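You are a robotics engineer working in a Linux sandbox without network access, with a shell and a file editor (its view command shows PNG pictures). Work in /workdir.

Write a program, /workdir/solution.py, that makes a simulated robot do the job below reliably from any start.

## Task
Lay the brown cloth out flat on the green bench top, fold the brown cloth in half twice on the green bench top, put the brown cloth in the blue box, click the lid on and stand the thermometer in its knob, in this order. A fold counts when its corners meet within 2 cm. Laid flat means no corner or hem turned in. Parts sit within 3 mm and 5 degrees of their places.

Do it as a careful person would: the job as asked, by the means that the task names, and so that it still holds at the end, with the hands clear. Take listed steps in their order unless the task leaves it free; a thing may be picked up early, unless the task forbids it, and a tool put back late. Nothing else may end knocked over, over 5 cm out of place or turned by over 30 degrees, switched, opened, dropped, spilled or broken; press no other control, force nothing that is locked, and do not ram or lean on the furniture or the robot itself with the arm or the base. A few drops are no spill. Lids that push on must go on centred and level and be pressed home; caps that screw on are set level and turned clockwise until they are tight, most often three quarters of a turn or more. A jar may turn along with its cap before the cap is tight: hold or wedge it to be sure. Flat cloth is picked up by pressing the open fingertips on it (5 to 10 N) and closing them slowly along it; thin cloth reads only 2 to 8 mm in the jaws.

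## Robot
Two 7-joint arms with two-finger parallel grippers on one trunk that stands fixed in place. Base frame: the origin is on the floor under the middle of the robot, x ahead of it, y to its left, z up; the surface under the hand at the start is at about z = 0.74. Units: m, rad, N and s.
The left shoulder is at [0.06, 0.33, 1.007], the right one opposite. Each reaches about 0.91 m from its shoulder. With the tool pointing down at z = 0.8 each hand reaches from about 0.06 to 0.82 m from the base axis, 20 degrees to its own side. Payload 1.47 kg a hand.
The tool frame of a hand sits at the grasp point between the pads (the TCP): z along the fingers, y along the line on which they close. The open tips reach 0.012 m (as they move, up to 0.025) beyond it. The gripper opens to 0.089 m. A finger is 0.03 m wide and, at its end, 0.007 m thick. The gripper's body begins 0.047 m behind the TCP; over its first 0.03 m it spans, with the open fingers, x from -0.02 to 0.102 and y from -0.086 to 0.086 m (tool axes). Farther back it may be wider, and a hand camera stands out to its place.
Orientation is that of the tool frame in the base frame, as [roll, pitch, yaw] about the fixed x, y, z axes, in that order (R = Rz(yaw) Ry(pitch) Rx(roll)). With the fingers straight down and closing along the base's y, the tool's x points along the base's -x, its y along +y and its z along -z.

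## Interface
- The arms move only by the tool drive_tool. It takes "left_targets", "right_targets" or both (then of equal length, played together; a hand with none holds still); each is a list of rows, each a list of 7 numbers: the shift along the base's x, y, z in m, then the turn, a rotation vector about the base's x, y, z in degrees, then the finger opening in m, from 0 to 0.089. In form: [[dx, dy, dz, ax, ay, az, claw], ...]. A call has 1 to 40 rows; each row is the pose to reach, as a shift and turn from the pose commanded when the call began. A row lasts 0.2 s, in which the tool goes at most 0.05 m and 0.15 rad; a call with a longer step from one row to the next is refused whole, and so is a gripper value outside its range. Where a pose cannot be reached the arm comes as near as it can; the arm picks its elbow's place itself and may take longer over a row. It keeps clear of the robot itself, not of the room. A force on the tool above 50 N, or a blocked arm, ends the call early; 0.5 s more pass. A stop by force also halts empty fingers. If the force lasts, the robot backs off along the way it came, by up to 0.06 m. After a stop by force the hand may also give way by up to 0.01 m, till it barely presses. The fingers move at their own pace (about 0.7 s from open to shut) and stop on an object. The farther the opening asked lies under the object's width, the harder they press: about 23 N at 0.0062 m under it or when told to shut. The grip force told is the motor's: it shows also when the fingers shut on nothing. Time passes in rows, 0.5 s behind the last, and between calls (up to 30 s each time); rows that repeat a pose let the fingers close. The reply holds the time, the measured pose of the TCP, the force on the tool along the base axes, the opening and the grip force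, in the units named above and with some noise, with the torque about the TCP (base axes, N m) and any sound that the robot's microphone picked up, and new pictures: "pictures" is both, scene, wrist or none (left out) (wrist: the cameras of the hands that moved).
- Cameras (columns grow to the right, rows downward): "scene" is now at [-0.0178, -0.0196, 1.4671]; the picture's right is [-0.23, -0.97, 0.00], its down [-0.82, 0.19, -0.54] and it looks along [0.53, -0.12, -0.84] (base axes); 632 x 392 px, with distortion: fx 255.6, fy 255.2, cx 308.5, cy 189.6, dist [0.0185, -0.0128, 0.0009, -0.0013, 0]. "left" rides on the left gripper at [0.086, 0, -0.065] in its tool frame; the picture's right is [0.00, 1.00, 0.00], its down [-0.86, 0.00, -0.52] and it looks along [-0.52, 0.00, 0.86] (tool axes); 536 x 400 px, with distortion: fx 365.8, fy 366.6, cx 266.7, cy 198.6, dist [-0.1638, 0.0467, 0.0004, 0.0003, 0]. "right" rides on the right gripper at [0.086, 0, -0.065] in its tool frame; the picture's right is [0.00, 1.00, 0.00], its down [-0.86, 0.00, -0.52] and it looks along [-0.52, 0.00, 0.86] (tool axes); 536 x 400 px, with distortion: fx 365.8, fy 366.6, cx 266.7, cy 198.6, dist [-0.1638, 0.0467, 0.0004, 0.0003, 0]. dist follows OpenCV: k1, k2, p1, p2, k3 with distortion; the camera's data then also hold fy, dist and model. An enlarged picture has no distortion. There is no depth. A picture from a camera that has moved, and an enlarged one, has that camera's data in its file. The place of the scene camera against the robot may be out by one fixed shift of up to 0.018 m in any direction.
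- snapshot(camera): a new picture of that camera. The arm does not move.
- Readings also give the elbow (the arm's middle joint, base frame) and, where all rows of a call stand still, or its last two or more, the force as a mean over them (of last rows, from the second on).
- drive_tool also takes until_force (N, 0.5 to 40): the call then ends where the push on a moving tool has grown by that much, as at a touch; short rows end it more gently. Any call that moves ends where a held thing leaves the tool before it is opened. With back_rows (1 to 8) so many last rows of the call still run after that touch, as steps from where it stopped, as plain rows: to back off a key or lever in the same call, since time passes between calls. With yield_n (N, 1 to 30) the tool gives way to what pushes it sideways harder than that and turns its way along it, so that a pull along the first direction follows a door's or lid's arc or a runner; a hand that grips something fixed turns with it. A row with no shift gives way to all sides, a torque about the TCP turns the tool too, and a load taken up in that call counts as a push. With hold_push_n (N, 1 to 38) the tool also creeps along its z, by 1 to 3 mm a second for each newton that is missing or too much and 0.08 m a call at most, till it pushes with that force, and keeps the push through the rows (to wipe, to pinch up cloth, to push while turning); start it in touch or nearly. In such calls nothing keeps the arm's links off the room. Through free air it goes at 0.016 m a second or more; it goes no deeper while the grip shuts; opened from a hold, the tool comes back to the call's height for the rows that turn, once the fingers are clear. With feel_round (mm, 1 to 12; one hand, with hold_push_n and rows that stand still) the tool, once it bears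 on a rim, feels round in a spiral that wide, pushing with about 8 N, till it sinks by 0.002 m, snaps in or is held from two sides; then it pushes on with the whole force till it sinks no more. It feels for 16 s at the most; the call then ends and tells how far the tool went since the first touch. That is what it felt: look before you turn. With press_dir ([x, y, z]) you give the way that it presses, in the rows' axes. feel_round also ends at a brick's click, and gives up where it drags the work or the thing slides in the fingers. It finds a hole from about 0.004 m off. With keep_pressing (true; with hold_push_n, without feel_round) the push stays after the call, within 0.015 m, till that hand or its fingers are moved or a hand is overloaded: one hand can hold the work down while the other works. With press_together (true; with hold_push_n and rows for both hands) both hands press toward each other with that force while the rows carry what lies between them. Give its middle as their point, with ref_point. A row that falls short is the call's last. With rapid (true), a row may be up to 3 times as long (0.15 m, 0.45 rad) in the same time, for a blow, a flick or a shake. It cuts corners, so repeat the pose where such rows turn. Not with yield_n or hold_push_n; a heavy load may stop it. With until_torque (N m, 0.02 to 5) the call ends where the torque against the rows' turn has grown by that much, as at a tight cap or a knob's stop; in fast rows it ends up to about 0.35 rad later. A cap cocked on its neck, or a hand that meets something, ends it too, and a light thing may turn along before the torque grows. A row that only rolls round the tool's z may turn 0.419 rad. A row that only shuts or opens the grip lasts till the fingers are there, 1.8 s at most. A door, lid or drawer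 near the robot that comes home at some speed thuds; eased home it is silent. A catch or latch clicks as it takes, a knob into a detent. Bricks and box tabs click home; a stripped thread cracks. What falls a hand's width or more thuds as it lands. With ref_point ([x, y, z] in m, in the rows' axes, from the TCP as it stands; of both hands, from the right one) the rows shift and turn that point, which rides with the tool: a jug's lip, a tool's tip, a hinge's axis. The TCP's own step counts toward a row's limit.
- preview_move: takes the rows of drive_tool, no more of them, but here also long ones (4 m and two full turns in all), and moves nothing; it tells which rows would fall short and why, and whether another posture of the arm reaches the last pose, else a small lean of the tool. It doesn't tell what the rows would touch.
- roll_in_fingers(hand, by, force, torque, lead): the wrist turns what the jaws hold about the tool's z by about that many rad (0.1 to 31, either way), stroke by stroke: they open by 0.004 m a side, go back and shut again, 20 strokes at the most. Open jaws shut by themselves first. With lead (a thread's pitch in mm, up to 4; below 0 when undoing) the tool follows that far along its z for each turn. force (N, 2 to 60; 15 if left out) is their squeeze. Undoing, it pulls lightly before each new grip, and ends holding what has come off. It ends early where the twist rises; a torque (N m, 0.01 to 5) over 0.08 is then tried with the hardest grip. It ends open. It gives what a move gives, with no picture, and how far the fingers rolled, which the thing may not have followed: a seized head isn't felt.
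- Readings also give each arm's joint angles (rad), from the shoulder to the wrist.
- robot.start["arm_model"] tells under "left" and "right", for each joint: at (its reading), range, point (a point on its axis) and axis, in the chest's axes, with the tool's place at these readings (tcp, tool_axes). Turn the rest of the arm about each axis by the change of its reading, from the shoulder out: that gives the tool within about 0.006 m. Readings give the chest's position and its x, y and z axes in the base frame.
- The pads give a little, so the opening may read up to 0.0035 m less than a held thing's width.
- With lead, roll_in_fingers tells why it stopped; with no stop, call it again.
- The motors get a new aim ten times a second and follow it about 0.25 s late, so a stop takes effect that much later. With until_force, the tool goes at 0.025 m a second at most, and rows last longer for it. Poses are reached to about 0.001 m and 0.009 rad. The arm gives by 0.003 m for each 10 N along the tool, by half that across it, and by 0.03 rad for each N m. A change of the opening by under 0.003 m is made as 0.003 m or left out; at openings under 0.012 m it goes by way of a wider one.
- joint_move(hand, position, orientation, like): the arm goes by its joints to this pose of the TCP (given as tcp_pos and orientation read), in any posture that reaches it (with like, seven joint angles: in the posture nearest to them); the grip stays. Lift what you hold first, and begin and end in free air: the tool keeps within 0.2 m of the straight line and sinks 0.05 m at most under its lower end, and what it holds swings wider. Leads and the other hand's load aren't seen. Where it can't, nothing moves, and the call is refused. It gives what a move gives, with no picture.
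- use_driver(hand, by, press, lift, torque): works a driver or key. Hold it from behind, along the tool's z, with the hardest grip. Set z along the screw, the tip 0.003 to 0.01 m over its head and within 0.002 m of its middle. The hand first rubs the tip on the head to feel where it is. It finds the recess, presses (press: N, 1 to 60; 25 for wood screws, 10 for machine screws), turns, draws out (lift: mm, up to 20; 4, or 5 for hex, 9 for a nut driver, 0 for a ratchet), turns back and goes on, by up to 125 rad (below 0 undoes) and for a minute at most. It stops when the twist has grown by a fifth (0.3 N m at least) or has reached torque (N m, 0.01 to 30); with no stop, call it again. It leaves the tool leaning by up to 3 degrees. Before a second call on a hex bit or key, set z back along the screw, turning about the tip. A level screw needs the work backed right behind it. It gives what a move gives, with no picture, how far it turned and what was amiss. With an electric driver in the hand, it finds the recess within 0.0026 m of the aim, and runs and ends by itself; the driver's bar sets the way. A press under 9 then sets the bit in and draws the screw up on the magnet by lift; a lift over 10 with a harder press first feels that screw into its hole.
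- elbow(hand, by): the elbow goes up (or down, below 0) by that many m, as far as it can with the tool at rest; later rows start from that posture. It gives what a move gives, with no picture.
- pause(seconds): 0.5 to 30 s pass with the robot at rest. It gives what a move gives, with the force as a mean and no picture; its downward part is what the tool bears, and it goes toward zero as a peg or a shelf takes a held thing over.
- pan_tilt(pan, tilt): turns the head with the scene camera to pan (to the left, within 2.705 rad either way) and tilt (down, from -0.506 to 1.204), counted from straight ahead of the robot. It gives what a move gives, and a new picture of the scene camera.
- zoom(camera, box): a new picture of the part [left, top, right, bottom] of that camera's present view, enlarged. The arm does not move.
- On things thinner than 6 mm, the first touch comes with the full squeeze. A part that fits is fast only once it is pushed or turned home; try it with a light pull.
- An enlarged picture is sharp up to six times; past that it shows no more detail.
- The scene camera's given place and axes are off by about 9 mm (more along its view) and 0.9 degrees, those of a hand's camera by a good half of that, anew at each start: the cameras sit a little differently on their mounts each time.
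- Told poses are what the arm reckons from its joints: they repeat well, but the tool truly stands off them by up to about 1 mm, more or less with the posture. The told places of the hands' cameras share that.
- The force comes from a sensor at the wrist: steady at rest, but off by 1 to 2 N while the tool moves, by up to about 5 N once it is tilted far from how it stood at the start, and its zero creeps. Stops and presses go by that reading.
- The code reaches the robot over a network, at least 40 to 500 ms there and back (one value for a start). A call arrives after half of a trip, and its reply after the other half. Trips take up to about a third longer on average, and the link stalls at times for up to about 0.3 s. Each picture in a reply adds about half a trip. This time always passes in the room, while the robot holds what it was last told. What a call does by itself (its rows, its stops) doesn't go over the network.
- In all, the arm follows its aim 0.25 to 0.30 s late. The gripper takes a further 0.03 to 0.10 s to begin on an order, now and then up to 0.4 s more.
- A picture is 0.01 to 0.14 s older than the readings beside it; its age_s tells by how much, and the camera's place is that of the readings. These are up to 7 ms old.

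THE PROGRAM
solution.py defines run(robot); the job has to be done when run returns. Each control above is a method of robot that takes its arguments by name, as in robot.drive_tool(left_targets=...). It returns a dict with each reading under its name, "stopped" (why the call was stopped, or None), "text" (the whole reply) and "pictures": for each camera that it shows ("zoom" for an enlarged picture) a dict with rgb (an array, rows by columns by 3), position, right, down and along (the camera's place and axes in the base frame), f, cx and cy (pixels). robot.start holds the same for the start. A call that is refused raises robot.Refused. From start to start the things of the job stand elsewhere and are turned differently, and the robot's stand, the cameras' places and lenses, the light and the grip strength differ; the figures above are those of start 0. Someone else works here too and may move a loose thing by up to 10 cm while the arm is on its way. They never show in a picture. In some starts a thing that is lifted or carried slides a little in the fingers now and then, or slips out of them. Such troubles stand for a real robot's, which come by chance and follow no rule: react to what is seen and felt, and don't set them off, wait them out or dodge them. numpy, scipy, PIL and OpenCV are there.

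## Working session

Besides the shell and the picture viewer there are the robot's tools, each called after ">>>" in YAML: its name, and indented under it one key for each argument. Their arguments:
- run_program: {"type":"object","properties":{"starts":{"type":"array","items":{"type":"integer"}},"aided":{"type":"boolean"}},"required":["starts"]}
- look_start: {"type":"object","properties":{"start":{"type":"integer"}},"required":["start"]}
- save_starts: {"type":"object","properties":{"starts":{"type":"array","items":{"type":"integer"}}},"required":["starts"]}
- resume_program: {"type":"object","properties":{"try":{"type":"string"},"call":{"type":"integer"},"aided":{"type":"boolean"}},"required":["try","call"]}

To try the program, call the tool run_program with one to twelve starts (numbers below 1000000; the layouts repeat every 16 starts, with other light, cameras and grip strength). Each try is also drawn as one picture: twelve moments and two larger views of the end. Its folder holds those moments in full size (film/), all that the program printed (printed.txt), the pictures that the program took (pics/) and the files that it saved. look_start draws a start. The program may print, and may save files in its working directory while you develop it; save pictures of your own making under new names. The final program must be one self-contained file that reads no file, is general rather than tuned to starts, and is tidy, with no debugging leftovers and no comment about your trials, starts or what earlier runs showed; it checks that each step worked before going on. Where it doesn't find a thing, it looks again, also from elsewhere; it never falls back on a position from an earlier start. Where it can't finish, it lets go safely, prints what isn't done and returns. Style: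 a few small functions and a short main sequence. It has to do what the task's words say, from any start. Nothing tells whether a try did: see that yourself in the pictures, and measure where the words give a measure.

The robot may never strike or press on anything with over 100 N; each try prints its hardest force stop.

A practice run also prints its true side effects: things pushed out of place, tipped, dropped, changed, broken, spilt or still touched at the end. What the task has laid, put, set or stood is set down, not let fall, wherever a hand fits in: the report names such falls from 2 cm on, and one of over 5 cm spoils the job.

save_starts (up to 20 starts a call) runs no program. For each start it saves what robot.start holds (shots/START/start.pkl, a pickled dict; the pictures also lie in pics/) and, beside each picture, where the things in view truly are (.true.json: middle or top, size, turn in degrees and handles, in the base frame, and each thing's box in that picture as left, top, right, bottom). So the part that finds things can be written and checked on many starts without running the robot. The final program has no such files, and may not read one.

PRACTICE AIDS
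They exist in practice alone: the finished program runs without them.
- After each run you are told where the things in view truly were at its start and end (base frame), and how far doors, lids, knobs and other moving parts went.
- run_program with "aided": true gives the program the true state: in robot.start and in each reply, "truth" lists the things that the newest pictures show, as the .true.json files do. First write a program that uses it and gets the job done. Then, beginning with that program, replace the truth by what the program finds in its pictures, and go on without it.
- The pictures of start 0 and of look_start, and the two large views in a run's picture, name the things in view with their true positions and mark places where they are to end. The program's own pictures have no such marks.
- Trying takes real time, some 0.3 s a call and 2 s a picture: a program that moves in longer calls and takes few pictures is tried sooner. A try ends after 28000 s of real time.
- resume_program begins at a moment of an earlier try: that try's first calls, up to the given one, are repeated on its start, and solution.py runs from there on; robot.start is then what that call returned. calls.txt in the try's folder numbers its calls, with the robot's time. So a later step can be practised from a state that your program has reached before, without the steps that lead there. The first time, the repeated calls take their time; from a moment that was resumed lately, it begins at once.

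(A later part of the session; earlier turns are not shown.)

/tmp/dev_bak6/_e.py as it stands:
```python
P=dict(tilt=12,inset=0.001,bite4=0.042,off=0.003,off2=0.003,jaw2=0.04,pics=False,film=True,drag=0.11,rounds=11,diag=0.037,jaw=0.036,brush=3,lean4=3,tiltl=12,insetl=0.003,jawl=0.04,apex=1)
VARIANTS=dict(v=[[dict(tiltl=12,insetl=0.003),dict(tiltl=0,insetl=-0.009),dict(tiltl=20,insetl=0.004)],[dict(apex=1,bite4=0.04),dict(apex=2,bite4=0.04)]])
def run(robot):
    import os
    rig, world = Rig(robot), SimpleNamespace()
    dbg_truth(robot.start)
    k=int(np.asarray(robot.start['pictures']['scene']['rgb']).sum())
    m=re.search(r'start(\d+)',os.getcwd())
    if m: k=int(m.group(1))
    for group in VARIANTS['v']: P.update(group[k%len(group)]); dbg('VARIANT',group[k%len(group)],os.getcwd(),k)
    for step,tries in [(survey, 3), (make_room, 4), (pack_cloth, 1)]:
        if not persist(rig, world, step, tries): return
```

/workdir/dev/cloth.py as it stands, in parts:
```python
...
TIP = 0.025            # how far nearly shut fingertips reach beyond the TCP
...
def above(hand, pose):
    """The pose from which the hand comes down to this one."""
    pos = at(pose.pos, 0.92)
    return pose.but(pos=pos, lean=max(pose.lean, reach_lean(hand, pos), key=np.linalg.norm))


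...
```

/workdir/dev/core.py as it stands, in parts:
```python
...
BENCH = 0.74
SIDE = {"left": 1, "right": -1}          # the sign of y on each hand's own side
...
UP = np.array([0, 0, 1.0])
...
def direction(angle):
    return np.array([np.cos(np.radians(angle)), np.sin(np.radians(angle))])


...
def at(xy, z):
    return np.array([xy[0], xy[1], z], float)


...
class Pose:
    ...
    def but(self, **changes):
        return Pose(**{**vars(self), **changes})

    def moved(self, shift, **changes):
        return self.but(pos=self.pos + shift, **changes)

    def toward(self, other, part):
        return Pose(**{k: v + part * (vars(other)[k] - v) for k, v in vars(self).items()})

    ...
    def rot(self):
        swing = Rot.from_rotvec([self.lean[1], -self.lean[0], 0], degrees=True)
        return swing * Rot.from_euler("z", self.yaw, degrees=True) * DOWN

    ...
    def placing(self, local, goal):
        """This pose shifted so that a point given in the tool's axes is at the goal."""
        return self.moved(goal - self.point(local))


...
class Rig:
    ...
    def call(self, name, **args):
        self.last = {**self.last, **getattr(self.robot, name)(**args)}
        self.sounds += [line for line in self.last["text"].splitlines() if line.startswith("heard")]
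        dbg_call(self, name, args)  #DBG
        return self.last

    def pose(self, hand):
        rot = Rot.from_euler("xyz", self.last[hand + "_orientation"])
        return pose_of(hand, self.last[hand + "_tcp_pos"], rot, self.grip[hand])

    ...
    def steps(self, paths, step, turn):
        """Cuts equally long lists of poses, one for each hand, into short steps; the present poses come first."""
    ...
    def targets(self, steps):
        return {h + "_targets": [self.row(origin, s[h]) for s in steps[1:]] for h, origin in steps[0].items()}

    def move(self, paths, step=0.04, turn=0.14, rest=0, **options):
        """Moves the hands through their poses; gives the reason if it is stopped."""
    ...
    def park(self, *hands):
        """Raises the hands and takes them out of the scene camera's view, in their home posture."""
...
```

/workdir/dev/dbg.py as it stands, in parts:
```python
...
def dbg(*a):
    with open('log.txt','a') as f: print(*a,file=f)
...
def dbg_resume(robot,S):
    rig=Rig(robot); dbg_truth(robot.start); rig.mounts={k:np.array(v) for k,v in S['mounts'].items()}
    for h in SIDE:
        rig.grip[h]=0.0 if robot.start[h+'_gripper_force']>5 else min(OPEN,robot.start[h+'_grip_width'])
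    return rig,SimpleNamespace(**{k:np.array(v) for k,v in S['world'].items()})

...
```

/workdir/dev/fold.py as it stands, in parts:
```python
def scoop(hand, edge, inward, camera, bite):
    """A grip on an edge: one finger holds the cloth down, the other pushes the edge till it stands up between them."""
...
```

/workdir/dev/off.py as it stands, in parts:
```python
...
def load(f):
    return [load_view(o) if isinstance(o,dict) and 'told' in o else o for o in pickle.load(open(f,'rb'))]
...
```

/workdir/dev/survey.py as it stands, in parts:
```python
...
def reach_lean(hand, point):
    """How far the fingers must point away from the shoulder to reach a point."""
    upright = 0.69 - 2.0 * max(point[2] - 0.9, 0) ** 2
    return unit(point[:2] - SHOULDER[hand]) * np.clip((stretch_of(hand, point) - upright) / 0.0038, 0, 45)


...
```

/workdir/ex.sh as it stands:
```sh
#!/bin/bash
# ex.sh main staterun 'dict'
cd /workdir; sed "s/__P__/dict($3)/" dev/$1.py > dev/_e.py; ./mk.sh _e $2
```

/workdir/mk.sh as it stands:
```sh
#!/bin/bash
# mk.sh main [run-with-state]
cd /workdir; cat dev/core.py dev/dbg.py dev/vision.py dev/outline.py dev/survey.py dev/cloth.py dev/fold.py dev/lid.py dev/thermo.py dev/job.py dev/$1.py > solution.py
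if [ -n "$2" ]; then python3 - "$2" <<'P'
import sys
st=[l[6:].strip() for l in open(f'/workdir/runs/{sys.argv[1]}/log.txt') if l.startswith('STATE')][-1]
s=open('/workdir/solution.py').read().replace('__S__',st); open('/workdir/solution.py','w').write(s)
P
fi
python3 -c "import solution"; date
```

View /workdir/pics/a.png

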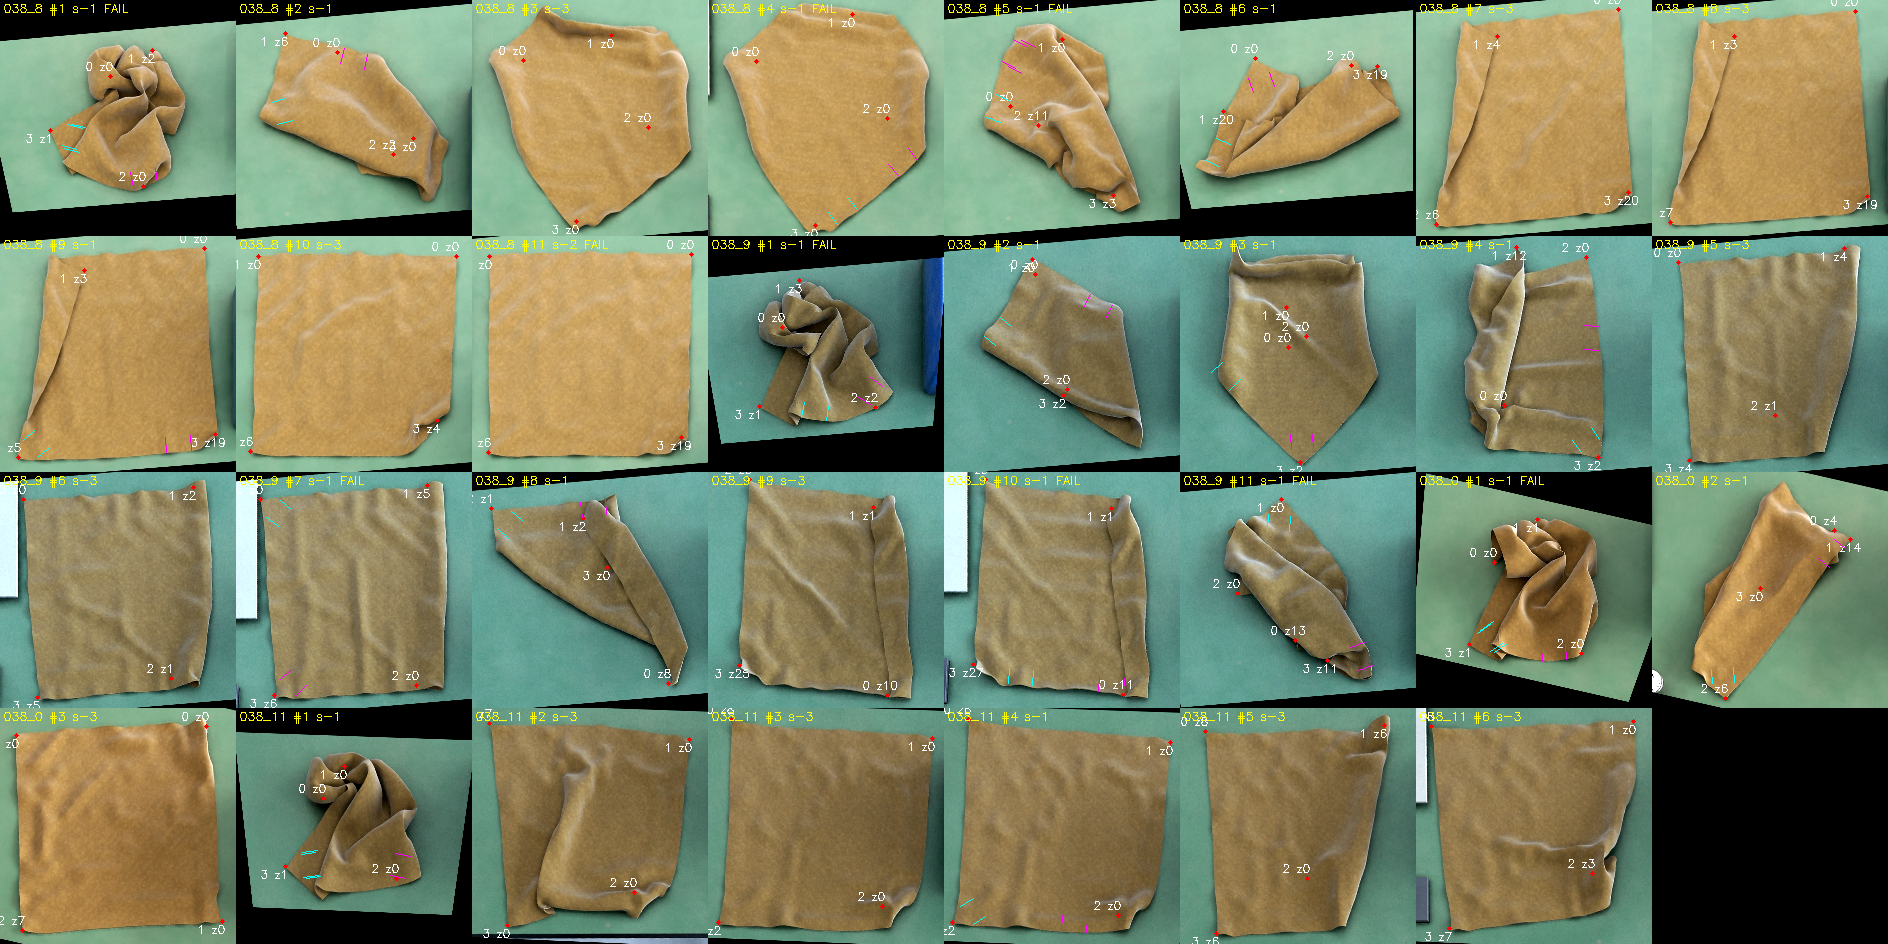

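```bash
cd /workdir && grep -n "def reach_lean" -A12 dev/*.py | head -30; grep -n "def stretch_of" -A4 dev/survey.py; grep -n "def small_things" -A14 dev/*.py | head -30; grep -n "^SOLIDS\|^def solid" -A14 dev/survey.py | head -50; sed -n 1,30p dev/thermo.py
cat > dev/e18.py <<'E'

P=dict(pics=False,slean=2,edge=0.016)
def run(robot):
    rig,world=dbg_resume(robot,__S__)
    for head in (90,105,120):
      for cx,cy in ((0.48,-0.045),(0.53,-0.045),(0.51,0.03),(0.48,0.1),(0.53,0.1)):
        out=[]
        for sgn in (1,-1):
            c=np.array([cx,cy]); u=sgn*direction(head); side=direction(head-90)
            paths={}
            for h in SIDE:
                n=scoop(h,c-0.16*u+0.064*SIDE[h]*side,u,SIDE[h]*side,0.028)
                e=at(c+0.165*u+0.064*SIDE[h]*side,BENCH+0.01)
                end=n.pose.but(lean=reach_lean(h,e),grip=0.018).placing([0,0,TIP],e)
                paths[h]=[above(h,n.pose),n.pose,n.pose.toward(end,0.5).moved(0.1*UP),end,end.moved(0.06*UP)]
            text=robot.preview_move(**rig.targets(rig.steps(paths,0.1,0.6)))['text']
            out.append((len(rig.steps(paths,0.1,0.6))-1,re.findall(r'(left|right) hand|row (\d+): the arm ([a-z ]+); short by ([\d.]+)',text)[:5]))
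        dbg('MAP',head,cx,cy,[(n,[' '.join(x).strip() for x in o]) for n,o in out])
E
./ex.sh e18 038_start6 ""
```

```text
dev/survey.py:95:def reach_lean(hand, point):
dev/survey.py-96-    """How far the fingers must point away from the shoulder to reach a point."""
dev/survey.py-97-    upright = 0.69 - 2.0 * max(point[2] - 0.9, 0) ** 2
dev/survey.py-98-    return unit(point[:2] - SHOULDER[hand]) * np.clip((stretch_of(hand, point) - upright) / 0.0038, 0, 45)
dev/survey.py-99-
dev/survey.py-100-
dev/survey.py-101-def eye_pose(hand, target, distance, yaw):
dev/survey.py-102-    """The pose whose camera sees the target from that distance, above the fingers in the picture."""
dev/survey.py-103-    pose = Pose([0, 0, 0], yaw, 0.7 * reach_lean(hand, at(target, target[2] + distance + 0.02)))
dev/survey.py-104-    return pose.placing([0.086 - distance * np.sin(0.4), 0, distance * np.cos(0.4) - 0.065], target)
dev/survey.py-105-
dev/survey.py-106-
dev/survey.py-107-def calibrate(rig, world, sightings):
91:def stretch_of(hand, point):
92-    return np.linalg.norm(point[:2] - SHOULDER[hand])
93-
94-
95-def reach_lean(hand, point):
dev/thermo.py:60:def small_things(rig, world):
dev/thermo.py-61-    """The outlines of the stand and the thermometer."""
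dev/thermo.py-62-    locate(rig, world, "stand")
dev/thermo.py-63-    world.thermometer = search(rig, lambda scene: spot_thermometer(scene, world))
dev/thermo.py-64-    return solid("stand", world.stand), rings(at(world.thermometer, BENCH), [(0, 0.03)])
dev/thermo.py-65-
dev/thermo.py-66-
dev/thermo.py-67-def find_thermometer(rig, world, hand=None):
dev/thermo.py-68-    """Looks at the thermometer from two sides with the hand that is to take it."""
dev/thermo.py-69-    near = search(rig, lambda scene: spot_thermometer(scene, world))
dev/thermo.py-70-    hand = hand or ("right" if stretch_of("right", near) < 0.68 and near[1] < world.middle[1] + 0.1 else "left")
dev/thermo.py-71-    views = [look_from(rig, hand, eye_pose(hand, at(near, BENCH + 0.03), 0.2, yaw * SIDE[hand])) for yaw in (45, 165)]
dev/thermo.py-72-    dbg_save("th", views)  #DBG
dev/thermo.py-73-    return hand, see_thermometer(views, world, near)
dev/thermo.py-74-
6:SOLIDS = {"box": (0.222, 0, BOX_RIM), "lid": (0.23, LID_PLUG, LID_PLATE), "stand": ((0.09, 0.07), 0, 0.008)}
7-COLOURS = {"box": ("blue", (0, -1, 1)), "lid": ("white", (1, 0, 0)), "stand": ("dark", (0, -1, 0))}
8-
9-
10:def solid(name, place, margin=0.0, foot=BENCH):
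11-    size, low, high = SOLIDS[name]
12-    return slab(place, np.add(size, 2 * margin), foot + low, foot + high)
13-
14-
15-def edges_of(view, name, place, margin):
16-    colour, weights = COLOURS[name]
17-    contour = largest(view.mask(colour) & view.region(solid(name, place, margin)), 100, name)
18-    return edge_points(view, contour, weights, "green")
19-
20-
21-def fit_place(name, sightings, guess):
22-    place, misfit = fit_shape(lambda p: solid(name, p), sightings, guess, (0, 45, 90, 135) if name == "stand" else (0, 45))
23-    dbg("   FIT", name, place, "%.2f" % misfit, dbg_true(name))  #DBG
24-    if misfit > 3.0:

# ------------------------------------------------------------------ the thermometer

DIAL, STEM_END = 0.04, 0.033      # the dial's width; from the dial's middle to the stem's end
FACE = [(-0.0065, 0.0194)]
BACK = [(0.0065, 0.02), (STEM_END, 0.002)]
FLANK = [(-0.007, 0.0188), (0.007, 0.018), (STEM_END, 0.002)]     # its sides mirror the bench and look narrower
# For each tilt of the stem from straight down in which it can rest: the height of the dial's middle, and what shows.
RESTS = {0: (STEM_END, FACE), 57: (0.0206, FLANK), 90: (0.02, FLANK), 180: (0.007, BACK)}


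def stem_frame(tilt, way):
    return Rot.from_euler("yz", [180 - tilt, way], degrees=True)


def strange(view, world, near=None, within=0.0):
    """The mask of what is on the bench besides cloth, box, lid and stand."""
    stand = np.vstack([solid("stand", world.stand, 0.004), rings(at(world.stand, BENCH), [(0.036, 0.016)])])
    mask = bench_mask(view, world, near, within) & ~view.mask("green") & ~grown(view.mask("brown"), 2)
    for points, bright in ((stand, view.mask("white")), (solid("box", world.box, 0.012), False),
                           (solid("lid", world.lid, 0.006), False)):
        if near is None or gap(points, near) < within + 0.05:
            mask &= ~view.region(points) | bright
    return grown(grown(mask & (view.bright > 0.45), -1), 1)


def spot_thermometer(scene, world):
    for contour in blobs(strange(scene, world), 12):
        middle, radius = cv2.minEnclosingCircle(np.float32(scene.on_plane(contour, BENCH + 0.025)))
        if 0.012 < radius < 0.05:
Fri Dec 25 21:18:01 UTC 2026
```

>>> resume_program:
  try: "038_start6"
  call: 92
  aided: true

```text
start 6: the program ran to its end; ended at 179 s after 30 calls; force stops 0; side effects: none; picture: runs/043_start6/film.png
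truly, at the start (base frame, m): brown cloth middle [0.515, 0.082, 0.756], its own corners [[0.569, 0.121, 0.741], [0.618, 0.088, 0.752], [0.45, -0.022, 0.741], [0.506, 0.191, 0.742]], 33% lying open; green bench top top [0.65, 0.05, 0.74], turned -90.0 degrees; blue box top [0.52, -0.275, 0.798], turned -90.0 degrees; thermometer middle [0.492, 0.308, 0.76], turned 58.0 degrees; white lid middle [0.773, 0.264, 0.76], turned -107.0 degrees; blue box middle [0.52, -0.275, 0.791], turned -90.0 degrees; thermometer stand middle [0.38, 0.375, 0.758], turned -90.0 degrees
truly, at the end (base frame, m): brown cloth middle [0.517, 0.077, 0.742], its own corners [[0.7, 0.101, 0.742], [0.424, -0.07, 0.746], [0.419, -0.072, 0.744], [0.693, 0.1, 0.741]], 51% lying open; green bench top top [0.65, 0.05, 0.74], turned -90.0 degrees; blue box top [0.52, -0.275, 0.798], turned -90.0 degrees; thermometer middle [0.492, 0.308, 0.76], turned 58.0 degrees; white lid middle [0.734, 0.443, 0.76], turned -90.0 degrees; thermometer stand middle [0.38, 0.375, 0.758], turned -90.0 degrees; blue box middle [0.52, -0.275, 0.791], turned -90.0 degrees
```

```bash
cd /workdir; R=$(ls runs | tail -1); grep MAP runs/$R/log.txt | cut -c1-330
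```

```text
MAP 90 0.48 -0.045 [(14, ['right']), (13, [])]
MAP 90 0.53 -0.045 [(15, ['left', '10 is stretched 0.067', 'right', '11 would meet the other arm 0.08']), (13, ['right'])]
MAP 90 0.51 0.03 [(14, ['right']), (14, ['right', '7 would meet the other arm 0.035'])]
MAP 90 0.48 0.1 [(13, ['right']), (15, ['left', '9 would meet the other arm 0.059', 'right', '8 would meet the other arm 0.067'])]
MAP 90 0.53 0.1 [(13, ['right']), (15, ['left', '10 would meet the other arm 0.03', 'right', '9 would meet the other arm 0.019'])]
MAP 105 0.48 -0.045 [(14, ['left', '9 is stretched 0.025']), (13, [])]
MAP 105 0.53 -0.045 [(15, ['left', '9 is stretched 0.005', 'right', '11 would meet the other arm 0.052']), (13, [])]
MAP 105 0.51 0.03 [(14, ['right']), (14, ['left'])]
MAP 105 0.48 0.1 [(13, ['right']), (14, [])]
MAP 105 0.53 0.1 [(13, ['right']), (14, ['left', '8 would meet the other arm 0.049', 'right', '7 would meet the other arm 0.042'])]
MAP 120 0.48 -0.045 [(15, ['left', '10 is stretched 0.029', 'right']), (15, [])]
MAP 120 0.53 -0.045 [(15, ['left', '9 is stretched 0.01', 'right']), (15, [])]
MAP 120 0.51 0.03 [(15, ['right']), (15, ['right'])]
MAP 120 0.48 0.1 [(15, ['right']), (15, ['right'])]
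MAP 120 0.53 0.1 [(15, ['right']), (15, ['left'])]
```

```bash
cd /workdir && grep -h PREVIEW runs/038_start*/log.txt | cut -c1-300 | sort | uniq -c | sort -rn | head -12; sed -i 's/for head in (90,105,120)/for head in (112,120,130)/; s/for sgn in (1,-1)/for sgn in (-1,)/; s/out.append((len.*/dbg("RAW",head,cx,cy,text[:420].replace("\\n"," | "))/' dev/e18.py; ./ex.sh e18 038_start6 ""
```

```text
     53    PREVIEW every row is in reach
      1    PREVIEW right hand would fall short: row 9, 10, 11 (row 9: joint 7 at its end (1 is at the shoulder); short by 0.001 m and 0.07 rad; another posture of the arm reaches the last pose)
      1    PREVIEW right hand would fall short: row 9, 10, 11 (row 9: joint 1 at its end (1 is at the shoulder); short by 0.036 m and 0.07 rad; another posture of the arm reaches the last pose)
      1    PREVIEW right hand would fall short: row 4, 5, 6 (row 4: joint 1 at its end (1 is at the shoulder); short by 0.031 m and 0.052 rad; another posture of the arm reaches the last pose)
      1    PREVIEW left hand would fall short: row 6, 7, 8, 9, 10, 11 (row 6: joint 7 at its end (1 is at the shoulder); short by 0.021 m and 0.07 rad; another posture of the arm reaches the last pose)
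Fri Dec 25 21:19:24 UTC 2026
```

>>> resume_program:
  try: "038_start6"
  call: 92
  aided: true

```text
start 6: the program ran to its end; ended at 178 s after 15 calls; force stops 0; side effects: none; picture: runs/044_start6/film.png
truly, at the start (base frame, m): brown cloth middle [0.515, 0.082, 0.756], its own corners [[0.569, 0.121, 0.741], [0.618, 0.088, 0.752], [0.45, -0.022, 0.741], [0.506, 0.191, 0.742]], 33% lying open; green bench top top [0.65, 0.05, 0.74], turned -90.0 degrees; blue box top [0.52, -0.275, 0.798], turned -90.0 degrees; thermometer middle [0.492, 0.308, 0.76], turned 58.0 degrees; white lid middle [0.773, 0.264, 0.76], turned -107.0 degrees; blue box middle [0.52, -0.275, 0.791], turned -90.0 degrees; thermometer stand middle [0.38, 0.375, 0.758], turned -90.0 degrees
truly, at the end (base frame, m): brown cloth middle [0.517, 0.077, 0.742], its own corners [[0.7, 0.101, 0.742], [0.424, -0.07, 0.746], [0.419, -0.072, 0.744], [0.693, 0.1, 0.741]], 51% lying open; green bench top top [0.65, 0.05, 0.74], turned -90.0 degrees; blue box top [0.52, -0.275, 0.798], turned -90.0 degrees; thermometer middle [0.492, 0.308, 0.76], turned 58.0 degrees; white lid middle [0.734, 0.443, 0.76], turned -90.0 degrees; thermometer stand middle [0.38, 0.375, 0.758], turned -90.0 degrees; blue box middle [0.52, -0.275, 0.791], turned -90.0 degrees
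```

```bash
cd /workdir; R=$(ls runs | tail -1); grep RAW runs/$R/log.txt | cut -c1-450
```

```text
RAW 112 0.48 -0.045 every row is in reach
RAW 112 0.53 -0.045 every row is in reach
RAW 112 0.51 0.03 right hand would fall short: row 7, 8, 9 (row 7: joint 1 at its end (1 is at the shoulder); short by 0.037 m and 0.122 rad; another posture of the arm reaches the last pose)
RAW 112 0.48 0.1 every row is in reach
RAW 112 0.53 0.1 left hand would fall short: row 13, 14 (row 13: joint 1 at its end (1 is at the shoulder); short by 0.018 m and 0.0 rad; another posture of the arm reaches the last pose)
RAW 120 0.48 -0.045 every row is in reach
RAW 120 0.53 -0.045 every row is in reach
RAW 120 0.51 0.03 right hand would fall short: row 8, 9, 10 (row 8: joint 1 at its end (1 is at the shoulder); short by 0.015 m and 0.105 rad; another posture of the arm reaches the last pose)
RAW 120 0.48 0.1 right hand would fall short: row 8, 9, 10, 11 (row 8: joint 1 at its end (1 is at the shoulder); short by 0.083 m and 0.541 rad; another posture of the arm reaches the last pose)
RAW 120 0.53 0.1 left hand would fall short: row 14, 15 (row 14: joint 1 at its end (1 is at the shoulder); short by 0.008 m and 0.0 rad; another posture of the arm reaches the last pose)
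RAW 130 0.48 -0.045 every row is in reach
RAW 130 0.53 -0.045 every row is in reach
RAW 130 0.51 0.03 every row is in reach
RAW 130 0.48 0.1 every row is in reach
RAW 130 0.53 0.1 every row is in reach
```

```bash
cd /workdir && cat > dev/e18.py <<'E'

P=dict(pics=False,slean=2,edge=0.016)
def run(robot):
    rig,world=dbg_resume(robot,__S__)
    dbg('RAW',[(h,[(j['range'],np.round(j['axis'],2).tolist()) for j in robot.start['arm_model'][h]['joints']] if 'arm_model' in robot.start else None) for h in SIDE] if 0 else '')
    Q=lambda:[np.round(rig.last[h+'_joint angles'],1).tolist() for h in SIDE]
    for head,cx,cy in ((120,0.48,0.1),(120,0.51,0.03),(112,0.53,0.1),(120,0.5,-0.04)):
            c=np.array([cx,cy]); u=-direction(head); side=direction(head-90)
            paths={}
            for h in SIDE:
                n=scoop(h,c-0.16*u+0.064*SIDE[h]*side,u,SIDE[h]*side,0.028)
                e=at(c+0.165*u+0.064*SIDE[h]*side,BENCH+0.01)
                end=n.pose.but(lean=reach_lean(h,e),grip=0.018).placing([0,0,TIP],e)
                paths[h]=[above(h,n.pose),n.pose,n.pose.toward(end,0.5).moved(0.1*UP),end,end.moved(0.06*UP)]
            rig.move({h:p[0] for h,p in paths.items()})
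            pv=lambda:robot.preview_move(**rig.targets(rig.steps(paths,0.04,0.6)))['text'][:200].replace('\n',' | ')
            dbg('RAW',head,cx,cy,Q(),pv())
            for h in SIDE:
                q=np.array(rig.last[h+'_joint angles']); p=rig.pose(h)
                like=[q[0]+q[2],0.1,0,q[3],0,1.2,q[6]]
                try: rig.call('joint_move',hand=h,position=p.pos.tolist(),orientation=p.rot.as_euler('xyz').tolist(),like=[float(v) for v in like])
                except robot.Refused as e: dbg('RAW refused',e)
            dbg('RAW   then',Q(),pv())
            for k in (2,3):
                rig.move({h:p[k].but(pos=at(p[k].pos,0.85)) for h,p in paths.items()}); dbg('RAW      ',Q())
            rig.park()
E
./ex.sh e18 038_start6 ""
```

```text
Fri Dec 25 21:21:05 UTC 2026
```

>>> resume_program:
  try: "038_start6"
  call: 92
  aided: true

```text
start 6: the program ran to its end; ended at 284 s after 44 calls; force stops 0; side effects: none; picture: runs/045_start6/film.png
truly, at the start (base frame, m): brown cloth middle [0.515, 0.082, 0.756], its own corners [[0.569, 0.121, 0.741], [0.618, 0.088, 0.752], [0.45, -0.022, 0.741], [0.506, 0.191, 0.742]], 33% lying open; green bench top top [0.65, 0.05, 0.74], turned -90.0 degrees; blue box top [0.52, -0.275, 0.798], turned -90.0 degrees; thermometer middle [0.492, 0.308, 0.76], turned 58.0 degrees; white lid middle [0.773, 0.264, 0.76], turned -107.0 degrees; blue box middle [0.52, -0.275, 0.791], turned -90.0 degrees; thermometer stand middle [0.38, 0.375, 0.758], turned -90.0 degrees
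truly, at the end (base frame, m): brown cloth middle [0.517, 0.077, 0.742], its own corners [[0.7, 0.101, 0.742], [0.424, -0.07, 0.746], [0.419, -0.072, 0.744], [0.693, 0.1, 0.741]], 51% lying open; green bench top top [0.65, 0.05, 0.74], turned -90.0 degrees; blue box top [0.52, -0.275, 0.798], turned -90.0 degrees; thermometer middle [0.492, 0.308, 0.76], turned 58.0 degrees; white lid middle [0.734, 0.443, 0.76], turned -90.0 degrees; thermometer stand middle [0.38, 0.375, 0.758], turned -90.0 degrees; blue box middle [0.52, -0.275, 0.791], turned -90.0 degrees
```

```bash
cd /workdir; R=$(ls runs | tail -1); grep RAW runs/$R/log.txt | cut -c1-350; python3 - <<'E'
import pickle,glob,numpy as np
s=pickle.load(open(sorted(glob.glob('/workdir/shots/*/start.pkl'))[0],'rb'))
m=s['arm_model']
for h in('left','right'):
    print(h,m[h].keys() if isinstance(m[h],dict) else '')
    for j in (m[h]['joints'] if 'joints' in m[h] else []): print('  ',j)
E
```

```text
RAW 
RAW 120 0.48 0.1 [[1.0, -0.3, -0.8, 2.4, -0.2, 0.9, 0.8], [1.9, 1.3, -1.8, 1.4, 1.3, 1.8, 3.1]] every row is in reach
RAW refused it found no way there; nothing moved
RAW   then [[1.0, -0.3, -0.8, 2.4, -0.2, 0.9, 0.8], [-1.2, -1.3, 1.4, 1.4, 1.3, 1.7, 3.1]] every row is in reach
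RAW       [[2.6, -0.5, -2.1, 2.0, -0.6, 0.9, 1.3], [-1.2, -1.4, 1.5, 1.8, 1.4, 1.6, 2.7]]
RAW       [[3.1, -1.1, -2.0, 1.2, -1.0, 1.4, 1.5], [-1.5, -1.4, 1.5, 1.9, 1.3, 1.6, 2.4]]
RAW 120 0.51 0.03 [[1.5, -0.1, -1.2, 2.2, -0.1, 0.9, 0.9], [2.0, 0.9, -1.4, 1.7, 0.9, 1.4, 3.1]] left hand would fall short: row 25, 26, 27 (row 25: joint 1 at its end (1 is at the shoulder); short by 0.029 m and 0.0 rad; no clear posture reaches the last pose from here; it does with the tool tur
RAW refused it found no way there; nothing moved
RAW refused it found no way there; nothing moved
RAW   then [[1.5, -0.1, -1.2, 2.2, -0.1, 0.9, 0.9], [2.0, 0.9, -1.4, 1.7, 0.9, 1.4, 3.1]] left hand would fall short: row 25, 26, 27 (row 25: joint 1 at its end (1 is at the shoulder); short by 0.029 m and 0.0 rad; no clear posture reaches the last pose from here; it does with the tool tur
RAW       [[1.9, -0.2, -1.6, 2.2, -0.3, 0.9, 1.0], [1.9, 1.6, -2.0, 1.6, 1.6, 2.0, 3.1]]
RAW       [[2.1, -0.2, -1.7, 2.2, -0.3, 0.9, 1.1], [1.9, 1.6, -2.0, 1.6, 1.6, 2.0, 3.1]]
RAW 112 0.53 0.1 [[-1.1, 0.2, 1.2, 2.1, -0.2, 1.0, 0.6], [1.2, 0.6, -0.2, 1.3, 0.1, 1.2, -2.5]] every row is in reach
RAW refused it found no way there; nothing moved
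RAW   then [[-1.1, 0.2, 1.2, 2.1, -0.2, 1.0, 0.6], [0.9, 0.6, 0.1, 1.3, -0.1, 1.2, -2.4]] every row is in reach
RAW       [[-0.4, 0.7, 0.9, 1.8, -0.6, 1.0, 1.1], [0.7, 0.5, 0.1, 1.7, -0.1, 0.9, -2.7]]
RAW       [[0.2, 1.0, 0.7, 1.0, -0.6, 1.3, 1.2], [0.4, 0.4, 0.1, 1.9, -0.0, 0.9, -3.0]]
RAW 120 0.5 -0.04 [[0.5, 0.0, -0.0, 2.2, 0.0, 0.9, 1.0], [-1.0, -0.9, 1.6, 1.9, 0.9, 1.3, 2.9]] right hand would fall short: row 1, 2, 3, 4, 5, 6, 14, 15, 16 (row 1: joint 7 at its end (1 is at the shoulder); short by 0.002 m and 0.192 rad; another posture of the arm reaches the last pose)
RAW   then [[0.5, 0.0, -0.0, 2.2, 0.0, 0.9, 1.0], [-1.0, -0.9, 1.6, 1.9, 0.9, 1.3, 2.9]] right hand would fall short: row 1, 2, 3, 4, 5, 6, 14, 15, 16 (row 1: joint 7 at its end (1 is at the shoulder); short by 0.0 m and 0.192 rad; another posture of the arm reaches the last pose)
RAW       [[0.5, 0.1, -0.0, 2.1, 0.0, 0.9, 1.0], [-1.3, -1.8, 1.0, 1.9, 1.6, 2.2, 3.1]]
RAW       [[0.3, 0.1, 0.2, 2.1, -0.0, 0.9, 1.0], [-1.3, -1.8, 1.0, 1.9, 1.6, 2.2, 3.1]]
left dict_keys(['at', 'range', 'point', 'axis', 'slides', 'tcp', 'tool_axes'])
right dict_keys(['at', 'range', 'point', 'axis', 'slides', 'tcp', 'tool_axes'])
```

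```bash
cd /workdir && python3 - <<'E'
import pickle,glob,numpy as np,re,collections
np.set_printoptions(precision=2,suppress=True,linewidth=200)
s=pickle.load(open(sorted(glob.glob('/workdir/shots/*/start.pkl'))[0],'rb'))
m=s['arm_model']
for h in('left','right'):
    print(h)
    for k in('at','range','point','axis'): print('  ',k,np.round(m[h][k],2).tolist())
for p in sorted(glob.glob('/workdir/shots/*/start.pkl'))[:8]:
    s=pickle.load(open(p,'rb')); print(s['left_joint angles'],s['right_joint angles'])
E
grep -h "SHORT" runs/03[78]_*/log.txt | sed 's/.*\] \([a-z_<]*\) .*\(left\|right\) hand SHORT.*row [0-9]*: \([^;(]*\).*/\1 \2 \3/' | sort | uniq -c | sort -rn | head -20; cat dev/kin.py
```

```text
left
   at [0.47, -0.09, 0.04, 2.02, 0.0, 1.21, -2.62]
   range [[-3.05, 3.05], [-2.02, 2.06], [-3.05, 3.05], [-0.05, 3.16], [-3.05, 3.05], [-1.66, 3.11], [-3.05, 3.05]]
   point [[0.06, 0.33, 0.0], [0.06, 0.33, 0.0], [0.04, 0.34, 0.29], [0.08, 0.32, 0.3], [0.38, 0.14, 0.25], [0.38, 0.14, 0.25], [0.45, 0.11, 0.15]]
   axis [[0.0, 0.0, -1.0], [0.46, 0.89, 0.0], [0.08, -0.04, -1.0], [0.5, 0.87, 0.0], [-0.81, 0.46, 0.35], [0.49, 0.87, 0.0], [0.0, -0.0, 1.0]]
right
   at [1.07, -0.61, -0.78, 2.16, -0.42, 1.46, -2.7]
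   range [[-3.05, 3.05], [-2.02, 2.06], [-3.05, 3.05], [-0.05, 3.16], [-3.05, 3.05], [-1.66, 3.11], [-3.05, 3.05]]
   point [[0.06, -0.33, 0.0], [0.06, -0.33, 0.0], [-0.02, -0.48, 0.24], [0.03, -0.47, 0.26], [0.35, -0.35, 0.29], [0.35, -0.35, 0.29], [0.42, -0.32, 0.2]]
   axis [[0.0, 0.0, 1.0], [-0.88, 0.48, 0.0], [-0.28, -0.5, 0.82], [-0.35, 0.85, 0.4], [0.9, 0.43, -0.11], [-0.43, 0.9, 0.0], [0.0, 0.0, -1.0]]
[0.475, -0.087, 0.044, 2.018, 0.003, 1.211, -2.623] [1.072, -0.613, -0.777, 2.157, -0.417, 1.457, -2.698]
[-0.977, -0.265, 0.127, 1.97, 0.033, 1.435, 2.283] [1.026, -0.365, -0.347, 1.974, -0.122, 1.511, -2.435]
[-0.963, -0.271, 0.133, 2.068, 0.035, 1.342, 2.297] [1.025, -0.36, -0.346, 1.97, -0.12, 1.511, -2.433]
[-0.658, 0.133, -0.058, 1.761, 0.009, 1.248, 2.423] [1.353, -0.642, -0.791, 2.18, -0.443, 1.459, -2.416]
[1.258, -0.517, -0.873, 2.135, -0.394, 1.372, -2.604] [1.447, -0.475, -0.84, 2.019, -0.351, 1.461, -2.433]
[0.885, -0.297, -0.218, 1.981, -0.065, 1.452, -2.457] [1.108, -0.599, -0.436, 2.108, -0.239, 1.585, -2.403]
[0.67, -0.337, -0.264, 2.112, -0.089, 1.358, -2.702] [1.386, -0.567, -0.78, 2.051, -0.394, 1.524, -2.433]
[-0.248, 0.14, -0.44, 1.627, 0.061, 1.389, 2.447] [1.95, -0.712, -1.48, 1.787, -0.714, 1.466, -2.552]
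      3 go<hover<spread_once right the arm would meet the other arm
      1 go<slip_off<first_fold right joint 1 at its end 
      1 go<hover<spread_once right joint 1 at its end 
import numpy as np,pickle
from scipy.spatial.transform import Rotation as Rot
from scipy.optimize import least_squares
S=pickle.load(open('/workdir/shots/0/start.pkl','rb')); M=S['arm_model']; C=np.array([0,0,1.007])
def fk(h,q):
    m=M[h]; R=np.eye(3); t=np.zeros(3); pts=[]
    for i in range(7):
        a=np.array(m['axis'][i]); a=a/np.linalg.norm(a); p=np.array(m['point'][i])
        pts.append(R@p+t+C)
        Ri=Rot.from_rotvec(a*(q[i]-m['at'][i])).as_matrix()
        t=R@(p-Ri@p)+t; R=R@Ri
    return R@np.array(m['tcp'])+t+C, R@np.array(m['tool_axes']).T, pts
DOWN=Rot.from_euler('xyz',[np.pi,0,np.pi])
def ori(yaw,lean=(0,0)):
    return Rot.from_rotvec([-lean[1],lean[0],0],degrees=True).inv()*Rot.from_euler('z',yaw,degrees=True)*DOWN
def ik(h,p,R,q0,w=0.002):
    rg=np.array(M[h]['range'])
    def f(q):
        P,Q,_=fk(h,q); return np.r_[P-p,0.2*(Rot.from_matrix(Q)*R.inv()).as_rotvec(),w*(q-q0)]
    r=least_squares(f,np.clip(q0,rg[:,0]+.01,rg[:,1]-.01),bounds=(rg[:,0],rg[:,1]))
    return r.x,np.linalg.norm(r.fun[:6])
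if __name__=='__main__':
    np.set_printoptions(precision=3,suppress=True)
    q0=np.array([0.8,-0.4,-0.7,2.1,-0.3,1.4,-1.3])
    for h,s in(('left',1),('right',-1)):
        q,e=ik(h,np.array([0.42,0.33*s,1.06]),ori(90*s),q0); print(h,q,e,fk(h,q)[2][3])
    for z in (0.765,0.9,1.1,1.2):
      for lean in (0,15,30,45,60):
        R=ori(-90,(lean,0)); q=q0.copy()
        for x in np.arange(0.5,1.1,0.01):
            q,e=ik('right',np.array([x,-0.33,z]),R,q,1e-4)
            if e>1e-3: break
        print(z,lean,R.apply([0,0,1]),'reach',round(x-0.07,2))
```

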